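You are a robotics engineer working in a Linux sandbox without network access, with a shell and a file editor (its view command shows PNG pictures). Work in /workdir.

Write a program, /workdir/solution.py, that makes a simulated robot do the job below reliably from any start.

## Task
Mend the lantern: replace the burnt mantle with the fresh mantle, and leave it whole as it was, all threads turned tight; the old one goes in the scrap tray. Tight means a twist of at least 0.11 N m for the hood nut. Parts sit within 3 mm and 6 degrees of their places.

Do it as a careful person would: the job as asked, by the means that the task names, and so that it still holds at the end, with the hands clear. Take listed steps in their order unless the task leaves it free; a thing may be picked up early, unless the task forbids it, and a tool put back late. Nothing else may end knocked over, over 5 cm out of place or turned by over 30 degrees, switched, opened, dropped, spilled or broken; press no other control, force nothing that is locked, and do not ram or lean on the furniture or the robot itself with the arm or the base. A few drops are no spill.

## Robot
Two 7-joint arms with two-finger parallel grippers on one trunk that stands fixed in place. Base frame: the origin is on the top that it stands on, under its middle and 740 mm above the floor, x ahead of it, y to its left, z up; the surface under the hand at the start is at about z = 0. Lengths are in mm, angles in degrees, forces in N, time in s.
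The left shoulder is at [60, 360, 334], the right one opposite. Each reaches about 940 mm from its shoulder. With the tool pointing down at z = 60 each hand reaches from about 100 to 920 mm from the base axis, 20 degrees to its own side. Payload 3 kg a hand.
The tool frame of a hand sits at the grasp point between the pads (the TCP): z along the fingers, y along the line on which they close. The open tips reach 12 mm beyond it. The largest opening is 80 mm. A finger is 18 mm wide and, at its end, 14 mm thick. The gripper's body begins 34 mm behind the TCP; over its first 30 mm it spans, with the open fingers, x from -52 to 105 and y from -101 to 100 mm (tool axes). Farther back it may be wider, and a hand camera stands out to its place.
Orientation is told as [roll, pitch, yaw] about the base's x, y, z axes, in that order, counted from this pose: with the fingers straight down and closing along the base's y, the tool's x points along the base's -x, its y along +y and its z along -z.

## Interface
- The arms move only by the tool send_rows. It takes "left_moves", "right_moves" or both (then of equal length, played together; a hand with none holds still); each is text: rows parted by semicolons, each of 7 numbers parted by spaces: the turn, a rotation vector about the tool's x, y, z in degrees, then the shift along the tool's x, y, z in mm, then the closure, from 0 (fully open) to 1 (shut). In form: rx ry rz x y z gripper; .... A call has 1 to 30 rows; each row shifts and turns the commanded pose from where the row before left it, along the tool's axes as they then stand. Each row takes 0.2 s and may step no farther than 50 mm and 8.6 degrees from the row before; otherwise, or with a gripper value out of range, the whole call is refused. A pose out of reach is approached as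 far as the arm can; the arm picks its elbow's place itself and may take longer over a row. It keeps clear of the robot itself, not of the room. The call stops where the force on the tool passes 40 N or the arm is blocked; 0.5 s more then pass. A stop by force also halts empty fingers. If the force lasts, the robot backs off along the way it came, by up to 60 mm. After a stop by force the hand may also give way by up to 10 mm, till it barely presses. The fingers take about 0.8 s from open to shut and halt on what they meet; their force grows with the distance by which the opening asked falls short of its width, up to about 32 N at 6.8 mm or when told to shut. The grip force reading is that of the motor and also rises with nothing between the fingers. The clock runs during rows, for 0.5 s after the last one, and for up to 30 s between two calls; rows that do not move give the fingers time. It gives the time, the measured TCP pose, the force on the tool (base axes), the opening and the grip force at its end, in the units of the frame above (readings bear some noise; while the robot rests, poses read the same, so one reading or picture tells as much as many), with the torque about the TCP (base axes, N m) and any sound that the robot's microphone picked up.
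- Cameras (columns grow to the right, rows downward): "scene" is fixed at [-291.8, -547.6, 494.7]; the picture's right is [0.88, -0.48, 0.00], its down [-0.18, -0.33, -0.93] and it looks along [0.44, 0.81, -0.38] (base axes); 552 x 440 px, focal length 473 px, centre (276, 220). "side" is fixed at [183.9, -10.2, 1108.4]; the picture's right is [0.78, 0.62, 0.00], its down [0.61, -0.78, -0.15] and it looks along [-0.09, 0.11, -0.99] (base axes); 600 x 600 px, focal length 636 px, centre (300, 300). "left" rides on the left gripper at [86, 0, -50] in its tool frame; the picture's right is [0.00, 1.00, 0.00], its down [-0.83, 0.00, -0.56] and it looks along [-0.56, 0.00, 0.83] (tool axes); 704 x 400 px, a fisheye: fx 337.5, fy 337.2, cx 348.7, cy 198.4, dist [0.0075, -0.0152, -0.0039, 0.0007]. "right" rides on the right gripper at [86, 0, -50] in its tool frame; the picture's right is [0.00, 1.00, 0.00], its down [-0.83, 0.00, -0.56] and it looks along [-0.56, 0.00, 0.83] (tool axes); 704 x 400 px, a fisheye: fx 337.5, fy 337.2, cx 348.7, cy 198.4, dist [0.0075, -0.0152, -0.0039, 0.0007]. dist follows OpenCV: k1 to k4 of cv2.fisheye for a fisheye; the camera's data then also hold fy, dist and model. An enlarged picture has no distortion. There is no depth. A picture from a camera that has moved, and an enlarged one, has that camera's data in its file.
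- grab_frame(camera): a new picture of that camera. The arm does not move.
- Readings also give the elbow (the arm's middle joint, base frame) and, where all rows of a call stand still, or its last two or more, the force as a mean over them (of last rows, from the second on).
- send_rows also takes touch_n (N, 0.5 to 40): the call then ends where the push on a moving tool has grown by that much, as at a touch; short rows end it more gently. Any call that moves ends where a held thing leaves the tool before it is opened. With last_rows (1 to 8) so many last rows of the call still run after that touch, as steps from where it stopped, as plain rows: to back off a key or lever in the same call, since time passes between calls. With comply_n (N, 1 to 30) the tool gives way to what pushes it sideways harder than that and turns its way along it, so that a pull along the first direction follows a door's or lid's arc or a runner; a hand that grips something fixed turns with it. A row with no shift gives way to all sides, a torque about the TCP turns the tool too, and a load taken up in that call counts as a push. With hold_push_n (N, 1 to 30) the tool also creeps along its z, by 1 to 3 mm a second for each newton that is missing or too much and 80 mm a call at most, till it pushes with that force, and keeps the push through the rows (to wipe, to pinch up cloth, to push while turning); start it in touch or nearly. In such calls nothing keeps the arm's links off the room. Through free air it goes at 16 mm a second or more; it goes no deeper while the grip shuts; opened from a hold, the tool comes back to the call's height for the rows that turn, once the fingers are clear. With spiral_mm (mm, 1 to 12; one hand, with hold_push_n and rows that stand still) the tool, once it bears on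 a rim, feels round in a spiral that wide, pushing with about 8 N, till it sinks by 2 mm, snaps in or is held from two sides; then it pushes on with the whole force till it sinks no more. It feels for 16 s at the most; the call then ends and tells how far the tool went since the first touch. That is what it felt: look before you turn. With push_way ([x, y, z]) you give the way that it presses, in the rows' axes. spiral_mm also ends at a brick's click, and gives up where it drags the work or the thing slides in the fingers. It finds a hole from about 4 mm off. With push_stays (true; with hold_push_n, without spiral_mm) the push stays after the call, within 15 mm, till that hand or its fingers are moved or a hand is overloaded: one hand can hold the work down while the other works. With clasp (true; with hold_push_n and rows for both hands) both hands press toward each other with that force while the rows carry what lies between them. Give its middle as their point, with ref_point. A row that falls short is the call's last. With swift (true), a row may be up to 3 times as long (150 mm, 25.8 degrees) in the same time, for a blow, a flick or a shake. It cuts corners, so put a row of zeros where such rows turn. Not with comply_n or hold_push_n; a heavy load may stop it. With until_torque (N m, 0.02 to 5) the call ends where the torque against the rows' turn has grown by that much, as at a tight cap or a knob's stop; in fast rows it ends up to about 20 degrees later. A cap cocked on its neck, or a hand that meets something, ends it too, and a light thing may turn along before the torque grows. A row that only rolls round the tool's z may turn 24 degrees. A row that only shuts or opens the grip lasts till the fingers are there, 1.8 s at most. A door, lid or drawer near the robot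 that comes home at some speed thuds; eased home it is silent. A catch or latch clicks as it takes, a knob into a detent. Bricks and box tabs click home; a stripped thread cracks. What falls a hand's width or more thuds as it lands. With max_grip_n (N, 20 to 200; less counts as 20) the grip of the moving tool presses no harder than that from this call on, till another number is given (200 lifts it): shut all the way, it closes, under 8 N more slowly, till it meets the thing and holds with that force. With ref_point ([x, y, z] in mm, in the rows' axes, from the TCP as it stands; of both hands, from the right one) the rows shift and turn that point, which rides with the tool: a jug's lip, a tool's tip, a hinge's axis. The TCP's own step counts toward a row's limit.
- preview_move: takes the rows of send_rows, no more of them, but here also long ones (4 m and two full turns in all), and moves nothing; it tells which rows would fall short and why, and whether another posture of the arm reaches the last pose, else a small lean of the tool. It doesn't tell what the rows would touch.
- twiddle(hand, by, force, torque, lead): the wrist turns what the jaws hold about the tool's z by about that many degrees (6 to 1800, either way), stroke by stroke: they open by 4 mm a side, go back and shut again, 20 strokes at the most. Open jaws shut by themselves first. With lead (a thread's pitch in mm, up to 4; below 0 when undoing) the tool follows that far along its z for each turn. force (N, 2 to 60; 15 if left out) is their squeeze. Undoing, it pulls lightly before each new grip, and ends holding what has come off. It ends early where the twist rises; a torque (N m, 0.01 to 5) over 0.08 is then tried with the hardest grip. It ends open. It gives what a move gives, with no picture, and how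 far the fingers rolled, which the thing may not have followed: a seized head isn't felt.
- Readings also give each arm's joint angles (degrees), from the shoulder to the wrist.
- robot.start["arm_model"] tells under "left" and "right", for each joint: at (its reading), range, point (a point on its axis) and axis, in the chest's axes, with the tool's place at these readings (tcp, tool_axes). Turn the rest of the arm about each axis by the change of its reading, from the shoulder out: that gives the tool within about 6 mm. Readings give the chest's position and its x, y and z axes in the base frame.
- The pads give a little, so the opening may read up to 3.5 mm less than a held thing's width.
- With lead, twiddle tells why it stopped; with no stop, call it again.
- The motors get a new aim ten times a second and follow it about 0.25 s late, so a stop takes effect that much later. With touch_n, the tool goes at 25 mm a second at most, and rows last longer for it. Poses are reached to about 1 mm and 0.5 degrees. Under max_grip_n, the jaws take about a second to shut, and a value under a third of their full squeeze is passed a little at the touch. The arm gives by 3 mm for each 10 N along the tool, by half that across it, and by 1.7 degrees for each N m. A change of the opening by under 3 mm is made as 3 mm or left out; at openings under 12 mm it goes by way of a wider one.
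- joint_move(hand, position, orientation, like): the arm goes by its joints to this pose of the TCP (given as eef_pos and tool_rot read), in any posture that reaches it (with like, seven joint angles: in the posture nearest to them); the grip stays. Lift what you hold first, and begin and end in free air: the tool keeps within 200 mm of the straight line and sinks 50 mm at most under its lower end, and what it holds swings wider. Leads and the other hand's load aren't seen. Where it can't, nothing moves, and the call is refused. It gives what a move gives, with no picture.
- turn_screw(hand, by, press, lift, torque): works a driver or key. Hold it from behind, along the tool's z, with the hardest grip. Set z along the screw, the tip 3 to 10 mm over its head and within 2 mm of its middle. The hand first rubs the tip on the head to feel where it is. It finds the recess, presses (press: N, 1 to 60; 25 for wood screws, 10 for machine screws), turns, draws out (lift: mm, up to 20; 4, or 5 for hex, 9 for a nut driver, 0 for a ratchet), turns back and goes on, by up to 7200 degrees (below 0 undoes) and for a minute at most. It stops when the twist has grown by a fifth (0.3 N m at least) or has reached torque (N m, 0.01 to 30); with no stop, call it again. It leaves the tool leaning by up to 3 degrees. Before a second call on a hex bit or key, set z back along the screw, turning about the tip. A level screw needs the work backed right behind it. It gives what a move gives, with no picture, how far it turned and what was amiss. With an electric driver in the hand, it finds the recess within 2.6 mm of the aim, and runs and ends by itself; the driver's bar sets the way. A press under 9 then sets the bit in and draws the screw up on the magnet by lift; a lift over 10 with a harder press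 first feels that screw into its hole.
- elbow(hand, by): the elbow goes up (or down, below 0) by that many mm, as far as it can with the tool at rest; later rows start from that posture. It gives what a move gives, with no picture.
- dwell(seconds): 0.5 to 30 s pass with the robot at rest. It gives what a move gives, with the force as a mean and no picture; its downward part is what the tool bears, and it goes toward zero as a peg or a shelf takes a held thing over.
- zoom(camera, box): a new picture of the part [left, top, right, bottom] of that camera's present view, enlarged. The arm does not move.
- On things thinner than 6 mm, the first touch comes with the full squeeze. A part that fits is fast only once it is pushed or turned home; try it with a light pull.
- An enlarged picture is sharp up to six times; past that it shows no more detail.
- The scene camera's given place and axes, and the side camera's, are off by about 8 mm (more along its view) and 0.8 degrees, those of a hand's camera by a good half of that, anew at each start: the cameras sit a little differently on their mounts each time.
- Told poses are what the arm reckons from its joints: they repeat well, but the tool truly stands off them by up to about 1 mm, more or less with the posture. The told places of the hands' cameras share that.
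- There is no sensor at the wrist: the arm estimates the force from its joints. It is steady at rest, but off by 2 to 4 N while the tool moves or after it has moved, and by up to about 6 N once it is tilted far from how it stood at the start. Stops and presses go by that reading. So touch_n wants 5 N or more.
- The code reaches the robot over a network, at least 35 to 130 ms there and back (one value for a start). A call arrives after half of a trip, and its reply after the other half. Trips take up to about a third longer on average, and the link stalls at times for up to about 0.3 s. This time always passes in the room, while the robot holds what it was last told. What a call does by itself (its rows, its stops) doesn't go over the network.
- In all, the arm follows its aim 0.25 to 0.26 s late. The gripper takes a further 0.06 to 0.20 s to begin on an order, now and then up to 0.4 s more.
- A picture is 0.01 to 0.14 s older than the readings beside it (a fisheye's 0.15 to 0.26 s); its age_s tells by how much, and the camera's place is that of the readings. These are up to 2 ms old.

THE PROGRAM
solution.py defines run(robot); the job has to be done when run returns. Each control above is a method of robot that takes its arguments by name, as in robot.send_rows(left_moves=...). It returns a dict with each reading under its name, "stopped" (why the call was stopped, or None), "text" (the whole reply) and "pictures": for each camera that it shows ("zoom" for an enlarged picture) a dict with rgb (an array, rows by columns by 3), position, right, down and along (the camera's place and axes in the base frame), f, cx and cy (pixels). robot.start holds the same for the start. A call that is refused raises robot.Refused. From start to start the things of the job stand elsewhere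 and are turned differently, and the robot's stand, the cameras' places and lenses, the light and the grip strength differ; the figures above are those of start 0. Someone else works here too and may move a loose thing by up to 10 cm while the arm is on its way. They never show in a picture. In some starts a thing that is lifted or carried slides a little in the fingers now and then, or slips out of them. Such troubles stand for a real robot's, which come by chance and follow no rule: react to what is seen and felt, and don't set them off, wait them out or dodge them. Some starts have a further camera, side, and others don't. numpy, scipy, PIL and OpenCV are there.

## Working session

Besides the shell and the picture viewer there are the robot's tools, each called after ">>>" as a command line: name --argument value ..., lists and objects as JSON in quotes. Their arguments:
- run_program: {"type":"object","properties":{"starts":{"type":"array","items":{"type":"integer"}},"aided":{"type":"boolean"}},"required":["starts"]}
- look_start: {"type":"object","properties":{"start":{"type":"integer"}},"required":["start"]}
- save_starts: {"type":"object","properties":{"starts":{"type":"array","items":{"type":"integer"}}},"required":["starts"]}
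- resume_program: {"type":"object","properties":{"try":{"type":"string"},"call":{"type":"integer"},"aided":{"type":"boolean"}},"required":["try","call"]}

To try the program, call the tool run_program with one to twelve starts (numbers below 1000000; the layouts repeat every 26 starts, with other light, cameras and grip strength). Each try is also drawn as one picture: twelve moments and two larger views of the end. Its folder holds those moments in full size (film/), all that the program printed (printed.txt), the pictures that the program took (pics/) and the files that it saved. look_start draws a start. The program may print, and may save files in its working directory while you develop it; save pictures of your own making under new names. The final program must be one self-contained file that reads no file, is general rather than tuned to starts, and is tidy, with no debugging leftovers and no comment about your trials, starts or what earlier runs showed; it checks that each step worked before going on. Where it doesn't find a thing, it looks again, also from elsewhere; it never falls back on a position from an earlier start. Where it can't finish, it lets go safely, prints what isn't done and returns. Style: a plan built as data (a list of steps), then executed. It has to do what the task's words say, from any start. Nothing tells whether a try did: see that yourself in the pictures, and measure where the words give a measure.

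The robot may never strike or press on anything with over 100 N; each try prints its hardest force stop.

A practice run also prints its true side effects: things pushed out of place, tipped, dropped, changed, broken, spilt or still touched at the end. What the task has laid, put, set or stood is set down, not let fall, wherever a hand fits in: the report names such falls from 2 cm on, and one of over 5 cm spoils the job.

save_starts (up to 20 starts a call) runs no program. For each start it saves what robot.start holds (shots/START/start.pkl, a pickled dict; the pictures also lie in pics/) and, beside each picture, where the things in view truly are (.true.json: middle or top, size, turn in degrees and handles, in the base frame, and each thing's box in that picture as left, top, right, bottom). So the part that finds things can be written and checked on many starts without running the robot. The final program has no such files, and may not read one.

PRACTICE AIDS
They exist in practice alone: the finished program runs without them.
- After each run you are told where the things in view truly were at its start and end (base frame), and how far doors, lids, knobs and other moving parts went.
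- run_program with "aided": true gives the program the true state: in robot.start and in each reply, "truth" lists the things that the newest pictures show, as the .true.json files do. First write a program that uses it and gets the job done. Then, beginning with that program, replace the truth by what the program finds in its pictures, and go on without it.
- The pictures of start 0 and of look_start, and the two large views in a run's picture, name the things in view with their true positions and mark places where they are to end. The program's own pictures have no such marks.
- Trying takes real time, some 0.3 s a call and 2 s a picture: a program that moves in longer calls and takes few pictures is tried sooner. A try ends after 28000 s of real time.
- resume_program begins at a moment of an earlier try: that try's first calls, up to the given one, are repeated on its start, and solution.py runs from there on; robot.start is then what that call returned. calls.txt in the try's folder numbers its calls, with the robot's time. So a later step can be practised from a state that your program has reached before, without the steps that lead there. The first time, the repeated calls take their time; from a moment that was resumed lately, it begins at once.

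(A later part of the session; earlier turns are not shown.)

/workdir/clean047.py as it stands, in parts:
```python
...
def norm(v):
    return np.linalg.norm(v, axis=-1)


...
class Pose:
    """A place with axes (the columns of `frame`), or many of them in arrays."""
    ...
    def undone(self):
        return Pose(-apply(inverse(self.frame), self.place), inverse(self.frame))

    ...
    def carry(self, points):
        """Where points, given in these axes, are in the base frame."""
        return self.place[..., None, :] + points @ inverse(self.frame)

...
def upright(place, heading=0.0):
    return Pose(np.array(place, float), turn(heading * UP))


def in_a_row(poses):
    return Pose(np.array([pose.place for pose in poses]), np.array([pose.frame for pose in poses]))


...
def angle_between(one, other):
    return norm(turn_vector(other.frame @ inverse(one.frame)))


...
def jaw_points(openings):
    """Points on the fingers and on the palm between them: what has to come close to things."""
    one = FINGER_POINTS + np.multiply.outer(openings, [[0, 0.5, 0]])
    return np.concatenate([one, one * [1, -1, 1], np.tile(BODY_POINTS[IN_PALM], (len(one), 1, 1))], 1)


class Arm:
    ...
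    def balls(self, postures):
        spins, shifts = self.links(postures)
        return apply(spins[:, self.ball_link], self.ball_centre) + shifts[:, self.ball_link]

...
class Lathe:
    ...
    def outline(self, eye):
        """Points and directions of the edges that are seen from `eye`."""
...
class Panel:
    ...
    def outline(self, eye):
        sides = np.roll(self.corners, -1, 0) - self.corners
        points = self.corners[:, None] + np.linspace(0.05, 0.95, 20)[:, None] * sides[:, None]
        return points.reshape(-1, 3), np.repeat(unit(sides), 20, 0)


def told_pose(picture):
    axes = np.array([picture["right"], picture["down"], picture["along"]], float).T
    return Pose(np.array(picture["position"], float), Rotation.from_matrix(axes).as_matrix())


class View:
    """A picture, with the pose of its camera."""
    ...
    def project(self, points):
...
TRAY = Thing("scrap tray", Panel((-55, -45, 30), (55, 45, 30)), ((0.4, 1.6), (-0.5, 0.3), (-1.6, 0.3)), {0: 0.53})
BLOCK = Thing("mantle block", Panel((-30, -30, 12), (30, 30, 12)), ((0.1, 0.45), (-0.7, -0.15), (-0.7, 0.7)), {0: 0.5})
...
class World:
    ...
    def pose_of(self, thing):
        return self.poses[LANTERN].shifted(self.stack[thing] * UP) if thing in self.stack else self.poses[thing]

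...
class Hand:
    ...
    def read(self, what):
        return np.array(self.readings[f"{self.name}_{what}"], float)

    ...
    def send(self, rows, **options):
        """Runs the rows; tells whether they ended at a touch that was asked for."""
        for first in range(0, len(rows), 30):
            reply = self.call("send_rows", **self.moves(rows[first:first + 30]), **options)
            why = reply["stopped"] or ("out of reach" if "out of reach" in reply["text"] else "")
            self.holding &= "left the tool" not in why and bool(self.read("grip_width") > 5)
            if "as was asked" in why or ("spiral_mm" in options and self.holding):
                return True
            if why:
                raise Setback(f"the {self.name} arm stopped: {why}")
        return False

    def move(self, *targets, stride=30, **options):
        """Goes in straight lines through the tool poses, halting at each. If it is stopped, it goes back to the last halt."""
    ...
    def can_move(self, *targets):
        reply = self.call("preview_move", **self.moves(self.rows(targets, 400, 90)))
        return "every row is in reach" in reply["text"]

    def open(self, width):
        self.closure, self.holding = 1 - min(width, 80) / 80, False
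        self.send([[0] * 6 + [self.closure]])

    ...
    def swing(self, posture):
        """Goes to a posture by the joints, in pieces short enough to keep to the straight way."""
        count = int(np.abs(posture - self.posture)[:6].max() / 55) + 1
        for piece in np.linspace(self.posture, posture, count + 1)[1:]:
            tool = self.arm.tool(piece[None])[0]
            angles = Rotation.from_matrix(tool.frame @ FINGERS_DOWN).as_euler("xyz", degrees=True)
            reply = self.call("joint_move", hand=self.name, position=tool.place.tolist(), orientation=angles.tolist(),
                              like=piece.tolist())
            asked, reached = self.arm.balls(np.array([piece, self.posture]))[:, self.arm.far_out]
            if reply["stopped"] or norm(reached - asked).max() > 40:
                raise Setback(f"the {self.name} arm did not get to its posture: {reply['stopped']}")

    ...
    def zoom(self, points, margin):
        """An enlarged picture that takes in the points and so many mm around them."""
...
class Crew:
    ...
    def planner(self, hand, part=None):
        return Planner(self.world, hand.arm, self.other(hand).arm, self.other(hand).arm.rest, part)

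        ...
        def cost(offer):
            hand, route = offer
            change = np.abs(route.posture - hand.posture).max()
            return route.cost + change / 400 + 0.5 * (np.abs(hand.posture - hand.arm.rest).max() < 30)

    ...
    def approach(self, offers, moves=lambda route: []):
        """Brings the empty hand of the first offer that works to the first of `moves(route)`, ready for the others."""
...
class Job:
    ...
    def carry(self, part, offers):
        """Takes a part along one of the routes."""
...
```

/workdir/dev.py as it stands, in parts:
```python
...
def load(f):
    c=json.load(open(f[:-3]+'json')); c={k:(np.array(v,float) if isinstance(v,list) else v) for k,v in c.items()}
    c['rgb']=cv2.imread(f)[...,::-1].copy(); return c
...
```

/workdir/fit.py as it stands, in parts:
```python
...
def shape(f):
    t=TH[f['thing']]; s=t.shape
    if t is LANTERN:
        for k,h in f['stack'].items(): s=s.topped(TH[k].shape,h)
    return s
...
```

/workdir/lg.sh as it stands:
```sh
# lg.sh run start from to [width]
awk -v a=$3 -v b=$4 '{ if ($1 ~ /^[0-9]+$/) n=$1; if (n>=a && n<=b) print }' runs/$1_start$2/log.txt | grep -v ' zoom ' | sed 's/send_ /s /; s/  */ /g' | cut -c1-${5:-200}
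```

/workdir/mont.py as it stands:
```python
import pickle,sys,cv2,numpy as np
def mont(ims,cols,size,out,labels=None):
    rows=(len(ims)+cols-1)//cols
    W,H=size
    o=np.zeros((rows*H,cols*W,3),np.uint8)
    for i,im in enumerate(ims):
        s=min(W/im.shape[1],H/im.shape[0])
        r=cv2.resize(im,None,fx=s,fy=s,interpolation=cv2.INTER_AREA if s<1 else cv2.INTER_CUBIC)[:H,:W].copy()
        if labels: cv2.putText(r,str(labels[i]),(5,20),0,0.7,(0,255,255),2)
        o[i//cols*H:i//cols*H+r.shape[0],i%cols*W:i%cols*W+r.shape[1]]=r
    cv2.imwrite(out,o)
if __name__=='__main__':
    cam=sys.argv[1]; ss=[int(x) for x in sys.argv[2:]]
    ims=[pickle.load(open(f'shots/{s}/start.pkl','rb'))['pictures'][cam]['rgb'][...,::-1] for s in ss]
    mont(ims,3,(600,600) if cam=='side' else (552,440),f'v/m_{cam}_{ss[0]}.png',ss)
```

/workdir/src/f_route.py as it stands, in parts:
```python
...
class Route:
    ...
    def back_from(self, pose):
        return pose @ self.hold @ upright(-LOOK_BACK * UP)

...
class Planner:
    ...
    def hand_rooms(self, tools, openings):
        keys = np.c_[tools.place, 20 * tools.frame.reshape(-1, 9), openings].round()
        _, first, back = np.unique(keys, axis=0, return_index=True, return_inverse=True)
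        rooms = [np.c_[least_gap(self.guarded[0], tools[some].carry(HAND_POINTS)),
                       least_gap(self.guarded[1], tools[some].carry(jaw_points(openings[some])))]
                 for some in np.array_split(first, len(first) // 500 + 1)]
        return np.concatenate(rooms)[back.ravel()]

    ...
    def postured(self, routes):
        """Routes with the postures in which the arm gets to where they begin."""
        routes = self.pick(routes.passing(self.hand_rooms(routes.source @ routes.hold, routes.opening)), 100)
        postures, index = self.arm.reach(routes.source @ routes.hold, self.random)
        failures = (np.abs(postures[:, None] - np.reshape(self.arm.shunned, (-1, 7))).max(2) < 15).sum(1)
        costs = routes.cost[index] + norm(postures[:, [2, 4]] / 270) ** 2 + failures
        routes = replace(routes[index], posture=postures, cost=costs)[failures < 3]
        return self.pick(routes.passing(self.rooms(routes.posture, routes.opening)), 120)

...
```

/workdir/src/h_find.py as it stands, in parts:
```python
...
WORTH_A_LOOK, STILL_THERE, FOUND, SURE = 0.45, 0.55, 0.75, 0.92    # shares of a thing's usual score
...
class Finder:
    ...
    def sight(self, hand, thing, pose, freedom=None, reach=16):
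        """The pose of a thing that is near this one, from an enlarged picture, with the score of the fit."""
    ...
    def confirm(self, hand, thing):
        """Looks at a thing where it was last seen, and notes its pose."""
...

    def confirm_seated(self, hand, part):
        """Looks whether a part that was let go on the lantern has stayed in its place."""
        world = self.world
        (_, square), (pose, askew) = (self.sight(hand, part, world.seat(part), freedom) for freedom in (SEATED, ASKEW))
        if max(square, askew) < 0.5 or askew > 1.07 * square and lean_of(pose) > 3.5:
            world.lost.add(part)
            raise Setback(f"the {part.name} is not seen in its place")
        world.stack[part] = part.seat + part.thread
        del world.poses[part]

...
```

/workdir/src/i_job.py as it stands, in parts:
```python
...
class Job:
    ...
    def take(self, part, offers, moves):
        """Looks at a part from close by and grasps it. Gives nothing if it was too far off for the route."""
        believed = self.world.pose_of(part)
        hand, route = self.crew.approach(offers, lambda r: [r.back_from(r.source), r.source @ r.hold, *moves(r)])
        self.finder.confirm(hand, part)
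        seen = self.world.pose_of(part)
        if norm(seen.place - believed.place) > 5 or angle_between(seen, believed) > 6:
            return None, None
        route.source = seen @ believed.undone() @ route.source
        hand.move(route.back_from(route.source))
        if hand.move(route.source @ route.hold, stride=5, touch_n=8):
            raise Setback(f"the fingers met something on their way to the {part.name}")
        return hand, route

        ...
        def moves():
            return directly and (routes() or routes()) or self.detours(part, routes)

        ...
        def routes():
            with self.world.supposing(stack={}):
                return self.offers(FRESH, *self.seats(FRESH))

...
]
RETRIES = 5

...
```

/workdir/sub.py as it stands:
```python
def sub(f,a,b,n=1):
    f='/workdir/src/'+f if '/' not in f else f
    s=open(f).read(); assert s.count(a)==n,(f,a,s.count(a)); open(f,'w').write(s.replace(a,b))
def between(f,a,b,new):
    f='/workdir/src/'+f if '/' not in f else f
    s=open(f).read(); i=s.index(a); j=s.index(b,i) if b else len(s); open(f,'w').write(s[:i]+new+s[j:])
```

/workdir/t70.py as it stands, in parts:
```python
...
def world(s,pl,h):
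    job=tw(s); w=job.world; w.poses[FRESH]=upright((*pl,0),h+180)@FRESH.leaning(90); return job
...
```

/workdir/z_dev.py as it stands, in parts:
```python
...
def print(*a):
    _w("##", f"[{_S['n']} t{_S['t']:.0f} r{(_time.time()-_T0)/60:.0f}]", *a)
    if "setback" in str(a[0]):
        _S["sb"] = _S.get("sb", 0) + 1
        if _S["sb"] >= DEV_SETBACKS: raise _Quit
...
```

```bash
cd /workdir && awk '$2>540 && $2<670' runs/047_start2643/calls.txt | tr '\n' ';' | sed 's/ s / /g; s/send_rows/S/g; s/joint_move/J/g; s/preview_move/P/g' ; echo; echo; ./lg.sh 045 2612 420 429 260; echo; ./lg.sh 045 2617 375 384 260
```

```text
353 540.9 S;354 541.0 zoom;355 545.9 J;356 547.5 J;357 548.6 S;358 548.8 P;359 548.9 zoom;360 550.1 S;361 553.5 S;362 554.7 S;363 557.1 S;364 558.3 S;365 560.9 S;366 561.0 zoom;367 562.1 S;368 562.2 zoom;369 563.6 S;370 564.4 S;371 569.0 S;372 569.9 S;373 571.7 S;374 571.8 zoom;375 576.4 J;376 578.5 J;377 580.2 J;378 582.3 J;379 584.1 S;380 584.2 P;381 584.3 zoom;382 585.6 S;383 589.1 S;384 593.3 S;385 597.8 J;386 599.0 J;387 600.3 J;388 601.1 S;389 601.2 P;390 601.3 zoom;391 602.6 S;392 606.1 S;393 610.5 S;394 614.7 J;395 616.5 J;396 618.0 J;397 618.9 S;398 619.0 P;399 619.1 zoom;400 620.4 S;401 623.9 S;402 628.1 S;403 632.0 J;404 633.2 J;405 634.4 J;406 635.4 S;407 635.5 P;408 635.6 zoom;409 637.0 S;410 640.5 S;411 644.7 S;412 649.1 J;413 650.8 J;414 652.5 J;415 653.3 S;416 653.5 P;417 653.5 zoom;418 654.8 S;419 658.3 S;420 662.7 S;421 669.6 J;

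420 right joint t675 r1 (313.2,160.0,348.1) h211 t25 F (-1.0,1.8,-0.6) M (-0.21,0.10,0.25) w63.0 q (51,15,8,96,17,87,22) 
421 right joint t676 r1 (256.2,225.2,151.2) h175 t39 F (0.4,1.7,-1.5) M (-0.24,0.25,0.25) w63.0 q (35,32,31,110,31,49,40) 
422 right joint t678 r1 (190.2,217.7,66.4) h134 t48 F (1.2,3.5,-2.0) M (-0.22,0.43,0.50) w63.0 q (20,50,54,124,46,12,58) 
423 right s t680 r1 (190.4,217.9,66.5) h134 t48 F (1.3,3.5,-2.0) M (-0.22,0.44,0.50) w40.0 q (20,50,54,124,46,12,58) 
424 right preview_move every row is in reach
 route right of 12 cost 5.41 src (155,254,-1) goal (142,-0,140) open 40 h134 t48 lift 70.0
 fit 425 fresh mantle foot (153.2,254.1,-2.0) ax (0.00,0.00,1.00) yaw4 moved (0.6,-0.2,-1.4) score 0.68 ERR (0.2,0.1,-2.0) tilt0
426 right s t681 r1 (189.1,216.5,65.2) h134 t48 F (1.4,3.4,-2.1) M (-0.23,0.56,0.56) w40.0 q (19,50,54,124,46,12,57) 
427 right s t684 r14 {'touch_n': 8} (158.3,248.7,26.7) h134 t48 F (1.6,3.3,0.9) M (-0.32,0.40,0.46) w40.0 q (27,58,52,118,46,7,56) stopped in row 14 (right hand): the force on the tool changed by as much as was asked; the commanded pose now lies on the row's l
## [427 t684 r17] setback: the fingers met something on their way to the fresh mantle
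428 right s t689 r19 {'touch_n': 7} (182.0,223.7,56.6) h134 t48 F (2.5,2.0,-1.1) M (-0.14,0.48,0.51) w40.0 q (21,52,53,123,46,11,57) 
429 right joint t708 r1 (250.0,154.7,273.2) h134 t48 F (2.1,3.0,-2.5) M (-0.15,0.59,0.43) w40.0 q (-12,8,72,132,58,48,64) 

375 left joint t557 r1 (-65.3,564.6,804.9) h302 t6 F (-0.9,0.5,2.0) M (0.03,-0.08,-0.06) w80.0 q (-115,-12,-4,47,-1,150,2) 
376 right joint t560 r1 (308.8,197.9,283.1) h135 t48 F (0.1,-3.3,-2.4) M (0.38,0.10,-0.23) w39.5 q (31,13,26,117,54,54,67) 
377 right joint t562 r1 (241.0,266.0,65.8) h135 t48 F (-2.0,0.4,-1.1) M (0.07,-0.06,-0.08) w39.5 q (41,44,29,109,60,30,53) 
378 right s t563 r1 (241.1,265.9,65.8) h135 t48 F (-1.6,0.8,-0.9) M (0.03,-0.05,-0.05) w30.6 q (41,44,29,109,60,30,53) 
379 right preview_move every row is in reach
 route right of 12 cost 3.93 src (205,302,-1) goal (191,56,140) open 31 h135 t48 lift 70.0
 fit 380 fresh mantle foot (207.1,302.8,-2.5) ax (0.00,0.00,1.00) yaw-5 moved (0.6,0.6,-1.3) score 0.65 ERR (-1.9,0.8,-2.5) tilt0
381 right s t564 r1 (243.0,267.1,65.0) h135 t48 F (-1.3,0.3,-1.0) M (0.00,-0.05,-0.06) w30.6 q (41,44,29,108,59,31,54) 
382 right s t568 r13 {'touch_n': 8} (211.5,299.1,26.1) h135 t48 F (-0.2,1.9,0.4) M (0.00,0.04,0.07) w30.4 q (46,52,29,102,59,27,54) stopped in row 13 (right hand): the force on the tool changed by as much as was asked; the commanded pose now lies on the row's 
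## [382 t568 r17] setback: the fingers met something on their way to the fresh mantle
383 right s t572 r19 {'touch_n': 7} (235.0,274.3,55.8) h135 t48 F (0.8,-0.2,-1.2) M (0.02,0.16,-0.06) w30.6 q (42,46,29,107,59,30,54) 
384 left joint t577 r1 (-65.3,564.6,804.9) h302 t6 F (-0.8,0.5,2.0) M (0.02,-0.08,-0.04) w80.0 q (-115,-12,-4,47,-1,150,2) 
```

```bash
cd /workdir && cat > solution.py <<'EOF'
import numpy as np
def run(robot):
    s=robot.start
    print(s["text"][:1500])
    for c in ("scene","side","left","right"):
        try: robot.grab_frame(camera=c)
        except Exception as e: print(e)
    h="right" if s["right_eef_pos"][2]<s["left_eef_pos"][2] else "left"
    g=1-s[h+"_grip_width"]/80
    for dz in (-4,-4,2,2,2,2,2,2,2,2,2):
        r=robot.send_rows(**{h+"_moves":f"0 0 0 0 0 {dz} {g};0 0 0 0 0 0 {g};0 0 0 0 0 0 {g}"})
        print(dz,np.round(r[h+"_eef_pos"],1),np.round(r[h+"_force"],1),np.round(r[h+"_moment"],2),r["stopped"])
        if r["stopped"]: break
    for c in ("scene","side","right"):
        try: robot.grab_frame(camera=c)
        except Exception as e: print(e)
EOF
```

```text
(no output)
```

>>> resume_program --try "047_start2643" --call 383 --aided true

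```text
start 2643: the program ran to its end; ended at 603 s after 18 calls; force stops 0; side effects: lan block is still touched; picture: runs/048_start2643/film.png
truly, at the start (base frame, mm): fresh mantle middle [209.0, 302.0, 19.0], turned -16.0 degrees; lantern globe middle [190.0, 50.0, 157.0], turned -90.0 degrees; globe guard middle [190.0, 50.0, 158.0], turned -90.0 degrees; lantern hood middle [190.0, 50.0, 198.0], turned -90.0 degrees; hood nut middle [190.0, 50.0, 216.0], turned -90.0 degrees; burnt mantle middle [190.0, 50.0, 159.0], turned -90.0 degrees; scrap tray inside top [211.0, -204.0, 4.0], turned -65.0 degrees; leaflet middle [540.0, 210.0, 133.0], turned -81.0 degrees
truly, at the end (base frame, mm): fresh mantle middle [209.0, 302.0, 19.0], turned -16.0 degrees; globe guard middle [409.0, -119.0, 29.0], turned -61.0 degrees; lantern hood middle [353.0, 151.0, 11.0], turned -90.0 degrees; burnt mantle middle [226.0, -199.0, 23.0], turned -117.0 degrees; mantle block middle [180.0, 249.0, 13.0], turned -90.0 degrees; lantern base middle [208.0, 47.0, 113.0], turned -90.0 degrees; leaflet middle [540.0, 210.0, 133.0], turned -81.0 degrees
time: 589.1
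left_eef_pos: [-64.8, 565.0, 804.0]
left_tool_rot: [0.2, 6.1, 121.4]
left_force: [-0.6, -1.0, 1.2]
left_moment: [0.28, -0.07, 0.02]
left_grip_width: 80.1
left_finger_force: 0.1
left_joint angles: [-114.7, -12.1, -4.0, 48.2, -1.5, 150.0, 1.6]
left_elbow: [48.9, 370.2, 659.8]
right_eef_pos: [211.1, 300.0, 26.3]
right_tool_rot: [-0.5, 48.2, -49.3]
right_force: [1.3, 0.8, 2.3]
right_moment: [0.09, 0.39, 0.32]
right_grip_width: 31.0
right_finger_force: 0.3
right_joint angles: [44.8, 52.3, 31.4, 102.5, 62.8, 22.9, 52.8]
right_elbow: [238.0, -123.1, 472.0]
right joints allow a turn about the tool's z of: [70.0, -340.0]
chest position: [0.2, -0.0, 333.8]
chest axes: [[1.0, 0.0, 0.0], [0.0, 1.0, 0.0], [0.0, 0.0, 1.0]]
stopped in row 13 (right hand): the force on the tool changed by as much as was asked; the commanded pose now lies on the row's line, as far along as the tool got
-4 [213.8 295.9  27.1] [-0.6  0.7  2.9] [-0.07 -0.15  0.14] None
-4 [215.7 293.4  29.5] [0.1 0.8 0. ] [-0.04  0.2   0.33] None
2 [214.8 294.8  28.7] [ 0.7 -0.7  0.9] [0.04 0.12 0.48] None
2 [213.7 296.5  27.2] [ 0.8  0.7 -0.3] [0.04 0.15 0.35] None
2 [212.6 297.3  26.6] [1.5 0.8 1. ] [0.05 0.2  0.37] None
2 [212.2 298.7  25. ] [2.  0.8 2.6] [-0.19  0.32  0.47] None
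2 [211.4 299.2  24. ] [1.3 0.5 5.1] [-0.13  0.31  0.31] None
2 [209.6 300.9  22.2] [ 2.  -1.4  2.1] [0.07 0.19 0.39] None
2 [208.9 301.7  20.7] [2.8 0.9 4.1] [0.03 0.21 0.44] None
2 [208.1 302.7  19.7] [2.5 0.2 5.8] [-0.24  0.11  0.4 ] None
2 [206.9 304.4  17.8] [ 0.4 -0.3  0.9] [0.21 0.19 0.37] None
```

```bash
cd /workdir && ls runs/048_start2643/pics | grep png | tr '\n' ' '; python3 - <<'EOF'
import glob,cv2
from mont import mont
fs=sorted(glob.glob('runs/048_start2643/pics/*.png'))
fs=[f for f in fs if 'left' not in f][-6:]
mont([cv2.imread(f) for f in fs],3,(640,480),'v/a.png',[f.split('/')[-1] for f in fs])
EOF
```

```text
430_scene.png 431_side.png 432_left.png 433_right.png 445_scene.png 446_side.png 447_right.png 
```

View /workdir/v/a.png

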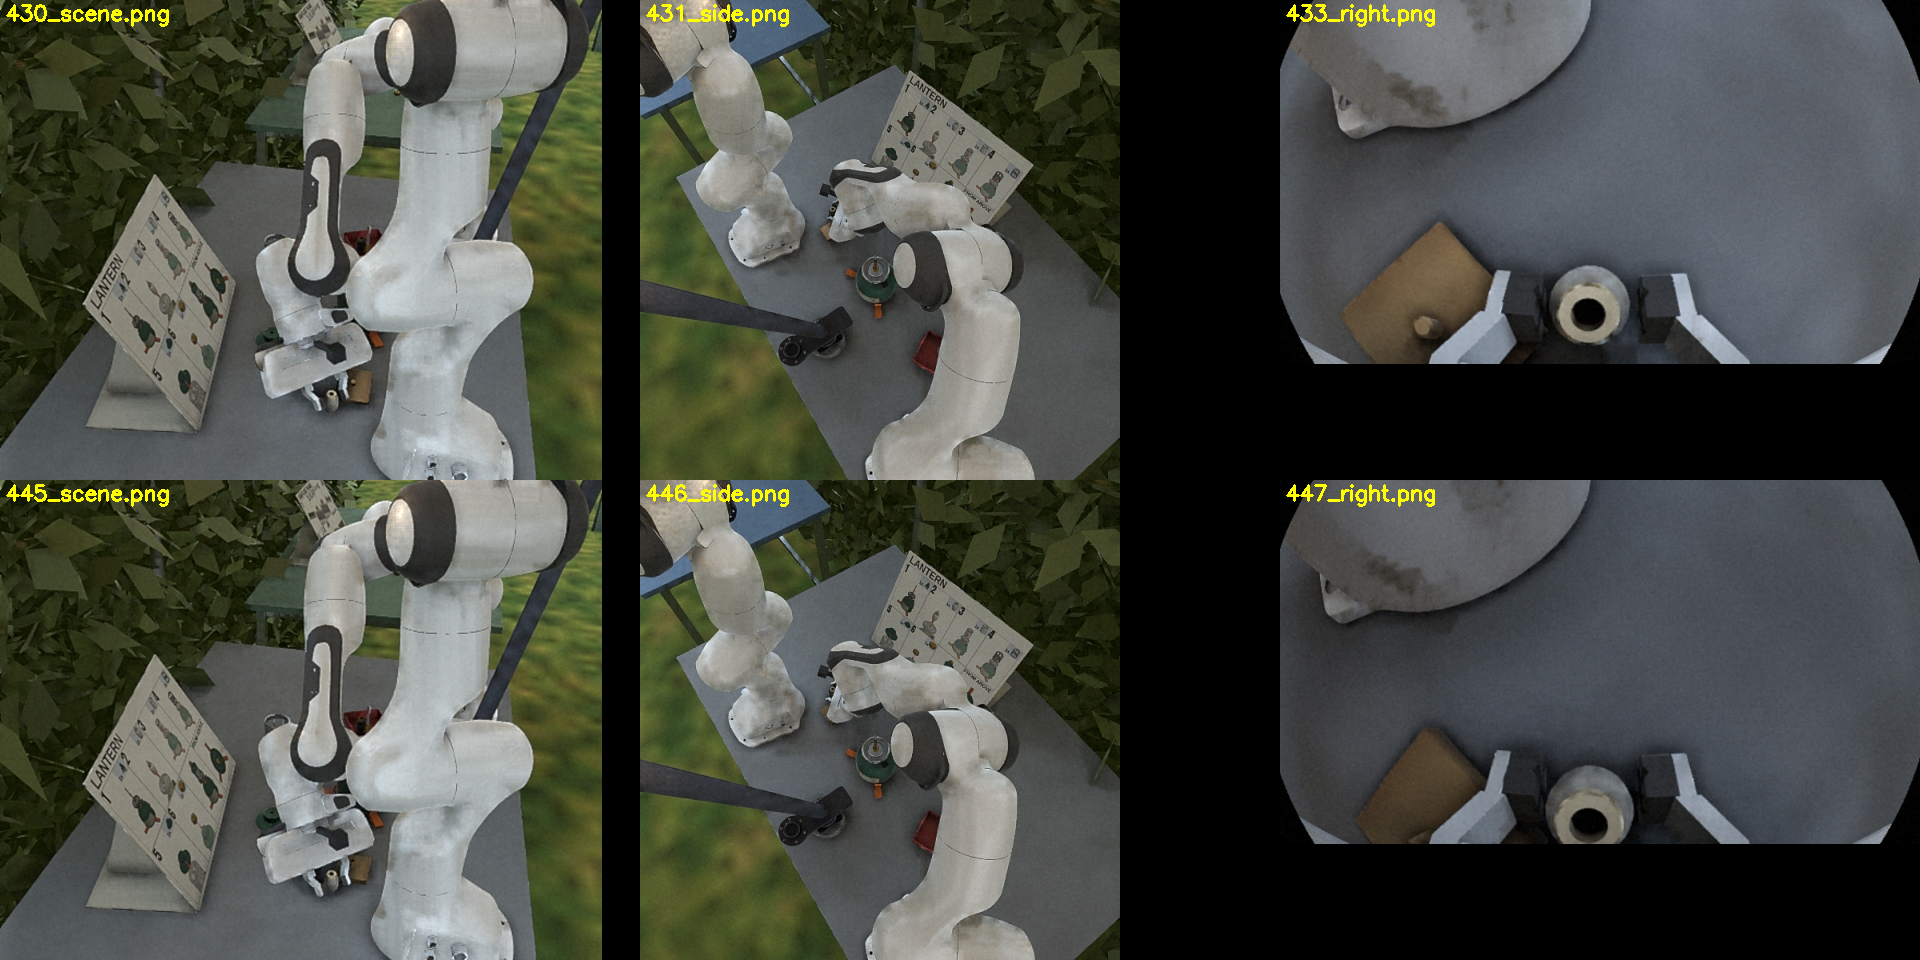

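```bash
cd /workdir && cat runs/048_start2643/pics/433_right.json; echo; python3 - <<'EOF'
exec(open('clean047.py').read())
import json
for n in ('433','447'):
    j=json.load(open(f'runs/048_start2643/pics/{n}_right.json')); im=cv2.imread(f'runs/048_start2643/pics/{n}_right.png'); j['rgb']=im[...,::-1]
    v=View(j,told_pose(j))
    tool=v.camera@Pose(np.array([86.,0,-50]),Rotation.from_matrix(np.array([[0,1,0],[-.83,0,-.56],[-.56,0,.83]]).T).as_matrix()).undone()
    print(tool.place)
    big=cv2.resize(im,None,fx=2.5,fy=2.5,interpolation=cv2.INTER_CUBIC)
    for p in v.project(tool.carry(jaw_points(np.array([31.]))[0])): cv2.circle(big,tuple((p*2.5).astype(int)),2,(0,255,0),-1)
    b=upright((180,249,0),0)
    for p in v.project(np.r_[b.carry(BLOCK.shape.outline(None)[0]),[[180,249,27]]]): cv2.circle(big,tuple((p*2.5).astype(int)),2,(0,0,255),-1)
    cv2.imwrite(f'v/b{n}.png',big[500:1000,100:1300])
cv2.imwrite('v/a.png',np.vstack([cv2.imread('v/b433.png'),cv2.imread('v/b447.png')]))
EOF
```

```text
{"position": [198.7, 314.0, 124.5], "right": [0.7532, 0.6577, -0.005], "down": [0.6375, -0.7318, -0.2409], "along": [-0.162, 0.1782, -0.9705], "f": 337.5, "cx": 348.7, "cy": 198.4, "fy": 337.2, "dist": [0.0075, -0.0152, -0.0039, 0.0007], "model": "fisheye", "age_s": 0.23}
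[211.80783868 298.2534122   27.15407282]
[207.7479378  302.54343855  18.54206098]
```

View /workdir/v/a.png

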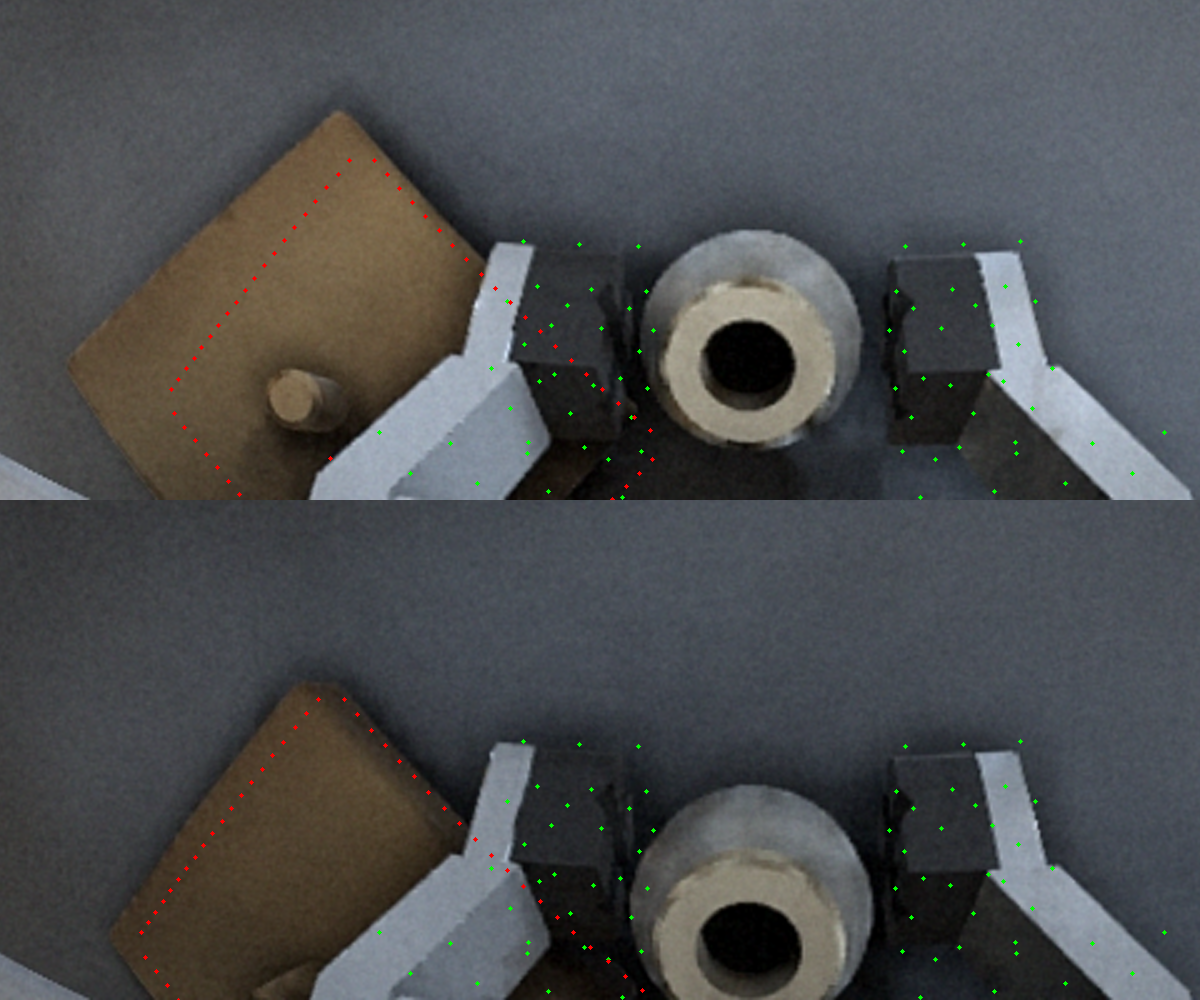

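```bash
cd /workdir && for s in 2605 2607 2612 2613 2614 2615 2616 2617 2618 2619 2620 2621; do echo "== $s"; grep "fit .* mantle block" runs/045_start$s/log.txt | awk '{s=0; for(i=1;i<=NF;i++) if($i=="score") s=$(i+1); if (s>0.37) print}' | cut -c1-170 | tail -4; grep -o "'mantle block': '[^']*'" runs/045_start$s/log.txt | tail -1; done
```

```text
== 2605
   fit 11 mantle block foot (168.1,-306.3,0.5) ax (0.00,0.00,1.00) yaw90 moved (-0.5,-0.1,0.7) score 0.68 
   fit 80 mantle block foot (169.1,-300.4,0.4) ax (0.00,0.00,1.00) yaw90 moved (-1.0,-0.0,-0.1) score 0.66 
'mantle block': '(169.1,-300.4,0.4)'
== 2607
   fit 17 mantle block foot (179.4,349.1,-0.9) ax (0.00,0.00,1.00) yaw90 moved (-0.6,-0.7,-0.9) score 0.60 
   fit 87 mantle block foot (178.8,348.4,-1.9) ax (0.00,0.00,1.00) yaw90 moved (-0.6,1.2,-1.1) score 0.61 
'mantle block': '(178.8,348.4,-1.9)'
== 2612
   fit 37 mantle block foot (130.1,200.5,0.6) ax (0.00,0.00,1.00) yaw90 moved (0.7,-0.5,0.7) score 0.61 
   fit 104 mantle block foot (132.3,198.7,0.7) ax (0.00,0.00,1.00) yaw90 moved (0.2,0.2,0.1) score 0.54 
'mantle block': '(132.3,198.7,0.7)'
== 2613
   fit 16 mantle block foot (179.7,251.0,0.6) ax (0.00,0.00,1.00) yaw179 moved (0.4,-0.9,0.7) score 0.51 
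   fit 75 mantle block foot (178.9,250.7,-0.1) ax (0.00,0.00,1.00) yaw-180 moved (-0.8,-0.3,-0.7) score 0.61 
'mantle block': '(178.9,250.7,-0.1)'
== 2614
   fit 19 mantle block foot (173.3,-204.1,0.6) ax (0.00,0.00,1.00) yaw0 moved (-0.1,0.8,0.6) score 0.58 
'mantle block': '(173.3,-204.1,0.6)'
== 2615
   fit 12 mantle block foot (188.5,150.3,-1.0) ax (0.00,0.00,1.00) yaw90 moved (-1.1,0.4,-0.7) score 0.57 
   fit 66 mantle block foot (177.9,150.4,-2.0) ax (0.00,0.00,1.00) yaw90 moved (-0.7,0.1,-1.0) score 0.56 
'mantle block': '(177.9,150.4,-2.0)'
== 2616
   fit 16 mantle block foot (174.1,350.8,0.3) ax (0.00,0.00,1.00) yaw90 moved (0.4,0.0,0.4) score 0.51 
   fit 87 mantle block foot (176.7,346.9,-1.6) ax (0.00,0.00,1.00) yaw90 moved (0.5,2.1,-1.8) score 0.51 
'mantle block': '(176.7,346.9,-1.6)'
== 2617
   fit 15 mantle block foot (176.8,256.7,-0.2) ax (0.00,0.00,1.00) yaw90 moved (0.8,0.1,-0.1) score 0.55 
   fit 76 mantle block foot (177.8,246.2,-1.6) ax (0.00,0.00,1.00) yaw89 moved (1.0,-0.4,-1.4) score 0.52 
'mantle block': '(177.8,246.2,-1.6)'
== 2618
   fit 14 mantle block foot (243.0,398.7,-0.5) ax (0.00,0.00,1.00) yaw90 moved (-0.9,-0.3,-0.5) score 0.53 
   fit 85 mantle block foot (230.1,404.0,0.4) ax (0.00,0.00,1.00) yaw0 moved (0.5,-1.1,0.8) score 0.53 
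'mantle block': '(230.1,404.0,0.4)'
== 2619
   fit 14 mantle block foot (151.1,-40.7,0.0) ax (0.00,0.00,1.00) yaw138 moved (0.2,-0.7,0.2) score 0.53 
   fit 77 mantle block foot (143.7,-34.1,0.2) ax (0.00,0.00,1.00) yaw138 moved (0.6,0.6,0.2) score 0.70 ERR (-1.3,1.9,-6.8) tilt0
'mantle block': '(143.7,-34.1,0.2)'
== 2620
   fit 16 mantle block foot (231.1,49.6,0.3) ax (0.00,0.00,1.00) yaw0 moved (-1.1,0.6,0.3) score 0.57 
   fit 82 mantle block foot (233.6,48.3,1.4) ax (0.00,0.00,1.00) yaw-0 moved (0.6,-1.3,1.2) score 0.64 ERR (3.6,-1.7,-5.6) tilt0
'mantle block': '(233.6,48.3,1.4)'
== 2621
   fit 17 mantle block foot (183.8,349.5,-1.1) ax (0.00,0.00,1.00) yaw0 moved (0.9,0.3,-1.0) score 0.56 
   fit 83 mantle block foot (180.9,348.1,-2.6) ax (0.00,0.00,1.00) yaw-0 moved (-0.9,0.6,-1.5) score 0.58 
'mantle block': '(180.9,348.1,-2.6)'
```

```bash
cd /workdir && awk '$1>600' runs/047_start2645/calls.txt | awk '{printf "%s:%s:%s ", $1,$2,$4}' | sed 's/send_rows/S/g; s/joint_move/J/g; s/preview_move/P/g' | cut -c1-3800; echo; grep -h "passed its limit" runs/04[0-9]_start*/printed.txt runs/04[0-9]_start*/log.txt 2>/dev/null | cut -c1-250 | head -20
```

```text
601:999.4:S 602:1000.1:S 603:1001.1:S 604:1003.0:S 605:1004.6:S 606:1005.3:S 607:1006.9:S 608:1007.7:S 609:1008.8:S 610:1010.7:S 611:1012.1:S 612:1012.9:S 613:1014.4:S 614:1015.2:S 615:1016.1:S 616:1018.0:S 617:1019.6:S 618:1020.4:S 619:1022.1:S 620:1022.9:S 621:1024.0:S 622:1025.9:S 623:1027.3:S 624:1028.1:S 625:1029.6:S 626:1031.8:S 627:1031.9:zoom 628:1032.7:zoom 629:1034.2:S 630:1035.9:S 631:1036.9:S 632:1037.7:S 633:1038.4:S 634:1039.3:S 635:1040.1:S 636:1040.9:S 637:1041.7:S 638:1042.5:S 639:1043.3:S 640:1044.7:S 641:1045.4:S 642:1046.6:S 643:1047.3:S 644:1048.5:S 645:1049.3:S 646:1050.1:S 647:1050.9:S 648:1051.7:S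 649:1052.7:S 650:1053.4:S 651:1054.2:S 652:1054.9:S 653:1057.0:S 654:1057.7:S 655:1058.9:S 656:1059.7:S 657:1060.8:S 658:1061.6:S 659:1062.4:S 660:1063.1:S 661:1063.9:S 662:1064.7:S 663:1065.6:S 664:1066.6:S 665:1067.4:S 666:1068.8:S 667:1069.5:S 668:1070.7:S 669:1071.5:S 670:1072.6:S 671:1073.4:S 672:1074.3:S 673:1075.0:S 674:1075.8:S 675:1076.6:S 676:1077.3:S 677:1078.1:S 678:1078.9:S 679:1080.3:S 680:1081.0:S 681:1082.2:S 682:1083.0:S 683:1084.1:S 684:1084.9:S 685:1085.9:S 686:1086.8:S 687:1087.6:S 688:1088.4:S 689:1089.2:S 690:1090.0:S 691:1090.8:S 692:1092.6:S 693:1093.3:S 694:1094.5:S 695:1095.3:S 696:1096.3:S 697:1097.0:S 698:1097.8:S 699:1098.6:S 700:1099.4:S 701:1100.2:S 702:1101.0:S 703:1101.8:S 704:1102.6:S 705:1104.0:S 706:1104.8:S 707:1105.9:S 708:1106.7:S 709:1107.8:S 710:1108.6:S 711:1109.4:S 712:1110.2:S 713:1110.9:S 714:1111.9:S 715:1113.1:S 716:1114.1:S 717:1118.5:S 718:1120.5:J 719:1121.5:S 720:1121.6:P 721:1122.4:S 722:1123.2:S 723:1123.3:zoom 724:1123.9:zoom 725:1125.7:S 726:1127.4:S 727:1128.6:S 728:1130.4:S 729:1131.8:S 730:1132.5:S 731:1134.1:S 732:1134.9:S 733:1136.3:S 734:1138.1:S 735:1139.5:S 736:1140.2:S 737:1141.8:S 738:1142.6:S 739:1143.7:S 740:1145.6:S 741:1147.0:S 742:1147.7:S 743:1149.3:S 744:1150.2:S 745:1151.3:S 746:1153.1:S 747:1154.7:S 748:1155.5:S 749:1157.1:S 750:1159.2:S 751:1159.3:zoom 752:1160.0:zoom 753:1161.4:S 754:1163.2:S 755:1164.4:S 756:1165.1:S 757:1165.9:S 758:1166.7:S 759:1167.4:S 760:1168.2:S 761:1169.0:S 762:1169.7:S 763:1170.5:S 764:1172.3:S 765:1173.1:S 766:1174.2:S 767:1175.0:S 768:1176.0:S 769:1176.8:S 770:1177.5:S 771:1178.3:S 772:1179.1:S 773:1179.8:S 774:1180.6:S 775:1181.4:S 776:1182.1:S 777:1183.7:S 778:1184.5:S 779:1185.7:S 780:1186.4:S 781:1187.6:S 782:1188.3:S 783:1189.1:S 784:1189.9:S 785:1190.7:S 786:1191.4:S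 787:1192.2:S 788:1193.0:S 789:1193.7:S 790:1195.1:S 791:1195.9:S 792:1197.0:S 793:1197.8:S 794:1198.8:S 795:1199.5:S 796:1200.3:S 797:1201.2:S 798:1201.9:S 799:1202.7:S 800:1203.6:S 801:1204.3:S 802:1205.1:S 803:1206.7:S 804:1207.5:S 805:1208.7:S 806:1209.4:S 807:1210.6:S 808:1211.7:S 809:1212.5:S 810:1213.3:S 811:1214.0:S 812:1214.8:S 813:1215.6:S 814:1216.3:S 815:1217.1:S 816:1218.5:S 817:1219.3:S 818:1220.4:S 819:1221.2:S 820:1222.4:S 821:1223.1:S 822:1224.0:S 823:1224.9:S 824:1225.8:S 825:1226.6:S 826:1227.4:S 827:1228.2:S 828:1229.0:S 829:1230.6:S 830:1231.4:S 831:1232.5:S 832:1233.3:S 833:1234.3:S 834:1235.1:S 835:1235.8:S 836:1236.6:S 837:1237.4:S 838:1238.1:S 839:1238.9:S 840:1239.7:S 841:1240.5:S 842:1242.0:S 843:1242.8:S 844:1244.0:S 845:1244.7:S 846:1245.9:S 847:1246.8:S 848:1247.5:S 849:1248.3:S 850:1249.1:S 851:1249.9:S 852:1250.7:S 853:1251.5:S 854:1252.3:S 855:1253.7:S 856:1254.4:S 857:1255.6:S 858:1256.4:S 859:1257.5:S 860:1258.3:S 861:1259.1:S 862:1259.8:S 863:1260.6:S 864:1262.0:S 865:1262.8:S 866:1264.3:S 867:1265.1:S 868:1265.2:zoom 869:1265.8:zoom 870:1269.3:J 871:1272.8:J 872:1275.0:J 

  setback: the right arm stopped: stopped in row 20 (right hand): the force on the tool passed its limit at 40 N (the readings are from after the stop); the commanded pose is now the measured one
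  setback: the right arm stopped: stopped in row 1 (right hand): the force on the tool passed its limit at 40 N (the readings are from after the stop); the commanded pose is now the measured one
  setback: the right arm stopped: stopped in row 1 (right hand): the force on the tool passed its limit at 53 N (the readings are from after the stop); the commanded pose is now the measured one
445 left send_ t723 r1  (388.5,294.4,23.8) h299 t2 F (1.7,-1.1,0.5) M (0.08,0.23,0.06) w72.0 q (34,32,-30,136,-141,-22,-90) stopped in row 1 (left hand): the force on the tool passed its limit at 65 N (the readings are from after the stop); the comma
## [445 t723 r26]   setback: the left arm stopped: stopped in row 1 (left hand): the force on the tool passed its limit at 65 N (the readings are from after the stop); the commanded pose is now the measured one
311 right send_ t445 r1  (383.2,62.2,21.6) h210 t2 F (0.4,0.3,0.6) M (-0.07,0.02,0.01) w44.5 q (31,34,19,127,-22,24,38) stopped in row 1 (right hand): the force on the tool passed its limit at 40 N (the readings are from after the stop); the commande
## [311 t445 r13]   setback: the right arm stopped: stopped in row 1 (right hand): the force on the tool passed its limit at 40 N (the readings are from after the stop); the commanded pose is now the measured one
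114 right send_ t202 r20 {'touch_n': 6} (257.2,-5.8,12.7) h240 t1 F (0.6,1.2,0.7) M (0.01,0.12,0.00) w23.8 q (8,33,40,145,-66,23,49) stopped in row 20 (right hand): the force on the tool passed its limit at 40 N (the readings are from after the stop)
## [115 t204 r6]   setback: the right arm stopped: stopped in row 20 (right hand): the force on the tool passed its limit at 40 N (the readings are from after the stop); the commanded pose is now the measured one
```

```bash
cd /workdir && cat > e.py <<'EOF'
from sub import *
sub('h_find.py','''    def confirm_seated(self, hand, part):
''','''    def glance_round(self, hand, place):
        """Betters the poses of the block and the tray, if they are close to a place and in sight."""
        poses = self.world.poses
        for thing in (BLOCK, TRAY):
            if thing in poses and norm(poses[thing].place - place) < thing.shape.radius + 60:
                pose, score = self.sight(hand, thing, poses[thing], reach=6)
                if score > FOUND:
                    poses[thing] = pose

    def confirm_seated(self, hand, part):
''')
between('i_job.py','        """Looks at a part from close by and grasps it.','        hand.move(route.back_from(route.source))','''        """Looks at a part from close by and puts the fingers round it. Gives nothing if the route does not suit what is seen."""
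        believed = self.world.pose_of(part)
        hand, route = self.crew.approach(offers, lambda r: [r.back_from(r.source), r.source @ r.hold, *moves(r)])
        self.finder.confirm(hand, part)
        seen = self.world.pose_of(part)
        self.finder.glance_round(hand, seen.place)
        route.source = seen @ believed.undone() @ route.source
        room = self.crew.planner(hand, part).hand_rooms(in_a_row([route.source @ route.hold]), np.array([route.gape])).min()
        if norm(seen.place - believed.place) > 5 or angle_between(seen, believed) > 6 or room < 0:
            return None, None
''')
sub('f_route.py','''        failures = (np.abs(postures[:, None] - np.reshape(self.arm.shunned, (-1, 7))).max(2) < 15).sum(1)
        costs = routes.cost[index] + norm(postures[:, [2, 4]] / 270) ** 2 + failures
''','''        failed = np.reshape(self.arm.shunned, (-1, 7))
        failures = (np.abs(postures[:, None] - failed).max(2) < 15).sum(1)
        same_way_in = (norm(self.arm.balls(postures)[:, None, -3:] - self.arm.balls(failed)[:, -3:]).max(2) < 60).sum(1)
        costs = routes.cost[index] + norm(postures[:, [2, 4]] / 270) ** 2 + failures + 0.5 * same_way_in
''')
sub('i_job.py','RETRIES = 5','RETRIES = 7')
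EOF
python3 e.py; awk 'length>130' src/*.py; cat > solution.py <<'EOF'
import numpy as np
def run(robot):
    s=robot.start
    print(s["text"][-1200:])
    h="right"
    for i in range(4):
        r=robot.send_rows(right_moves="0 0 8 0 0 0 1",hold_push_n=11)
        print(np.round(r[h+"_eef_pos"],1),np.round(r[h+"_force"],1),np.round(r[h+"_moment"],2),r[h+"_grip_width"],r["stopped"])
        if r["stopped"]: break
    robot.zoom(camera="right",box=[250,250,450,400])
EOF
```

```text
(no output)
```

>>> resume_program --try "047_start2645" --call 714 --aided true

```text
start 2645: the program ran to its end; ended at 1115 s after 5 calls; force stops 1, the hardest at 53 N; side effects: lan nut is still touched; picture: runs/049_start2645/film.png
truly, at the start (base frame, mm): fresh mantle middle [164.0, 35.0, 12.0], turned -34.0 degrees; lantern globe middle [254.0, 170.0, 157.0], turned 45.0 degrees; globe guard middle [254.0, 170.0, 158.0], turned 45.0 degrees; lantern hood middle [254.0, 170.0, 198.0], turned 45.0 degrees; hood nut middle [254.0, 170.0, 216.0], turned 45.0 degrees; burnt mantle middle [254.0, 170.0, 159.0], turned 45.0 degrees; scrap tray inside top [409.0, 302.0, 4.0], turned 34.0 degrees
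truly, at the end (base frame, mm): fresh mantle middle [257.0, 169.0, 159.0], turned -70.0 degrees; lantern globe middle [258.0, 170.0, 157.0], turned 39.0 degrees; globe guard middle [257.0, 169.0, 158.0], turned 40.0 degrees; lantern hood middle [258.0, 169.0, 198.0], turned 41.0 degrees; hood nut middle [257.0, 169.0, 216.0], turned 138.0 degrees; burnt mantle middle [416.0, 294.0, 23.0], turned 13.0 degrees; scrap tray inside top [409.0, 302.0, 4.0], turned 34.0 degrees; lantern base middle [246.0, 184.0, 113.0], turned 39.0 degrees; scrap tray middle [409.0, 302.0, 15.0], turned 34.0 degrees; mantle block middle [145.0, -36.0, 13.0], turned 48.0 degrees
time: 1111.9
left_eef_pos: [128.0, 129.6, 804.5]
left_tool_rot: [-0.1, 6.0, -73.6]
left_force: [1.1, -1.2, -0.1]
left_moment: [0.18, 0.16, 0.02]
left_grip_width: 40.5
left_finger_force: 0.0
left_joint angles: [71.9, -11.9, 1.0, 47.8, 0.4, 150.1, -0.4]
left_elbow: [63.8, 345.0, 659.9]
right_eef_pos: [258.5, 169.3, 223.4]
right_tool_rot: [0.1, -0.1, 64.6]
right_force: [-2.8, -1.7, 1.8]
right_moment: [-0.02, -0.08, 0.01]
right_grip_width: 24.2
right_finger_force: 29.2
right_joint angles: [43.6, 11.7, 26.4, 122.1, -6.9, 47.5, 9.6]
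right_elbow: [133.1, -239.2, 629.0]
right joints allow a turn about the tool's z of: [110.0, -250.0]
chest position: [-0.1, -0.1, 334.0]
chest axes: [[1.0, 0.0, 0.0], [0.0, 1.0, 0.0], [0.0, 0.0, 1.0]]
stops so far: 1, the hardest at 53 N
stopped in row 1 (right hand): the force on the tool passed its limit at 53 N (the readings are from after the stop); the commanded pose is now the measured one
[258.6 169.3 223.4] [-3.1 -2.3  7.6] [-0.1   0.04  0.07] 24.2 None
[259.3 169.8 223.6] [-1.2 -2.7  8.9] [-0.02 -0.16  0.09] 24.2 None
[260.  170.  223.3] [-0.1 -1.6 11.3] [-0.05 -0.04  0.02] 24.0 None
[260.3 169.9 223.4] [ 1.3 -2.2 10.7] [0.1  0.04 0.14] 23.8 None
```

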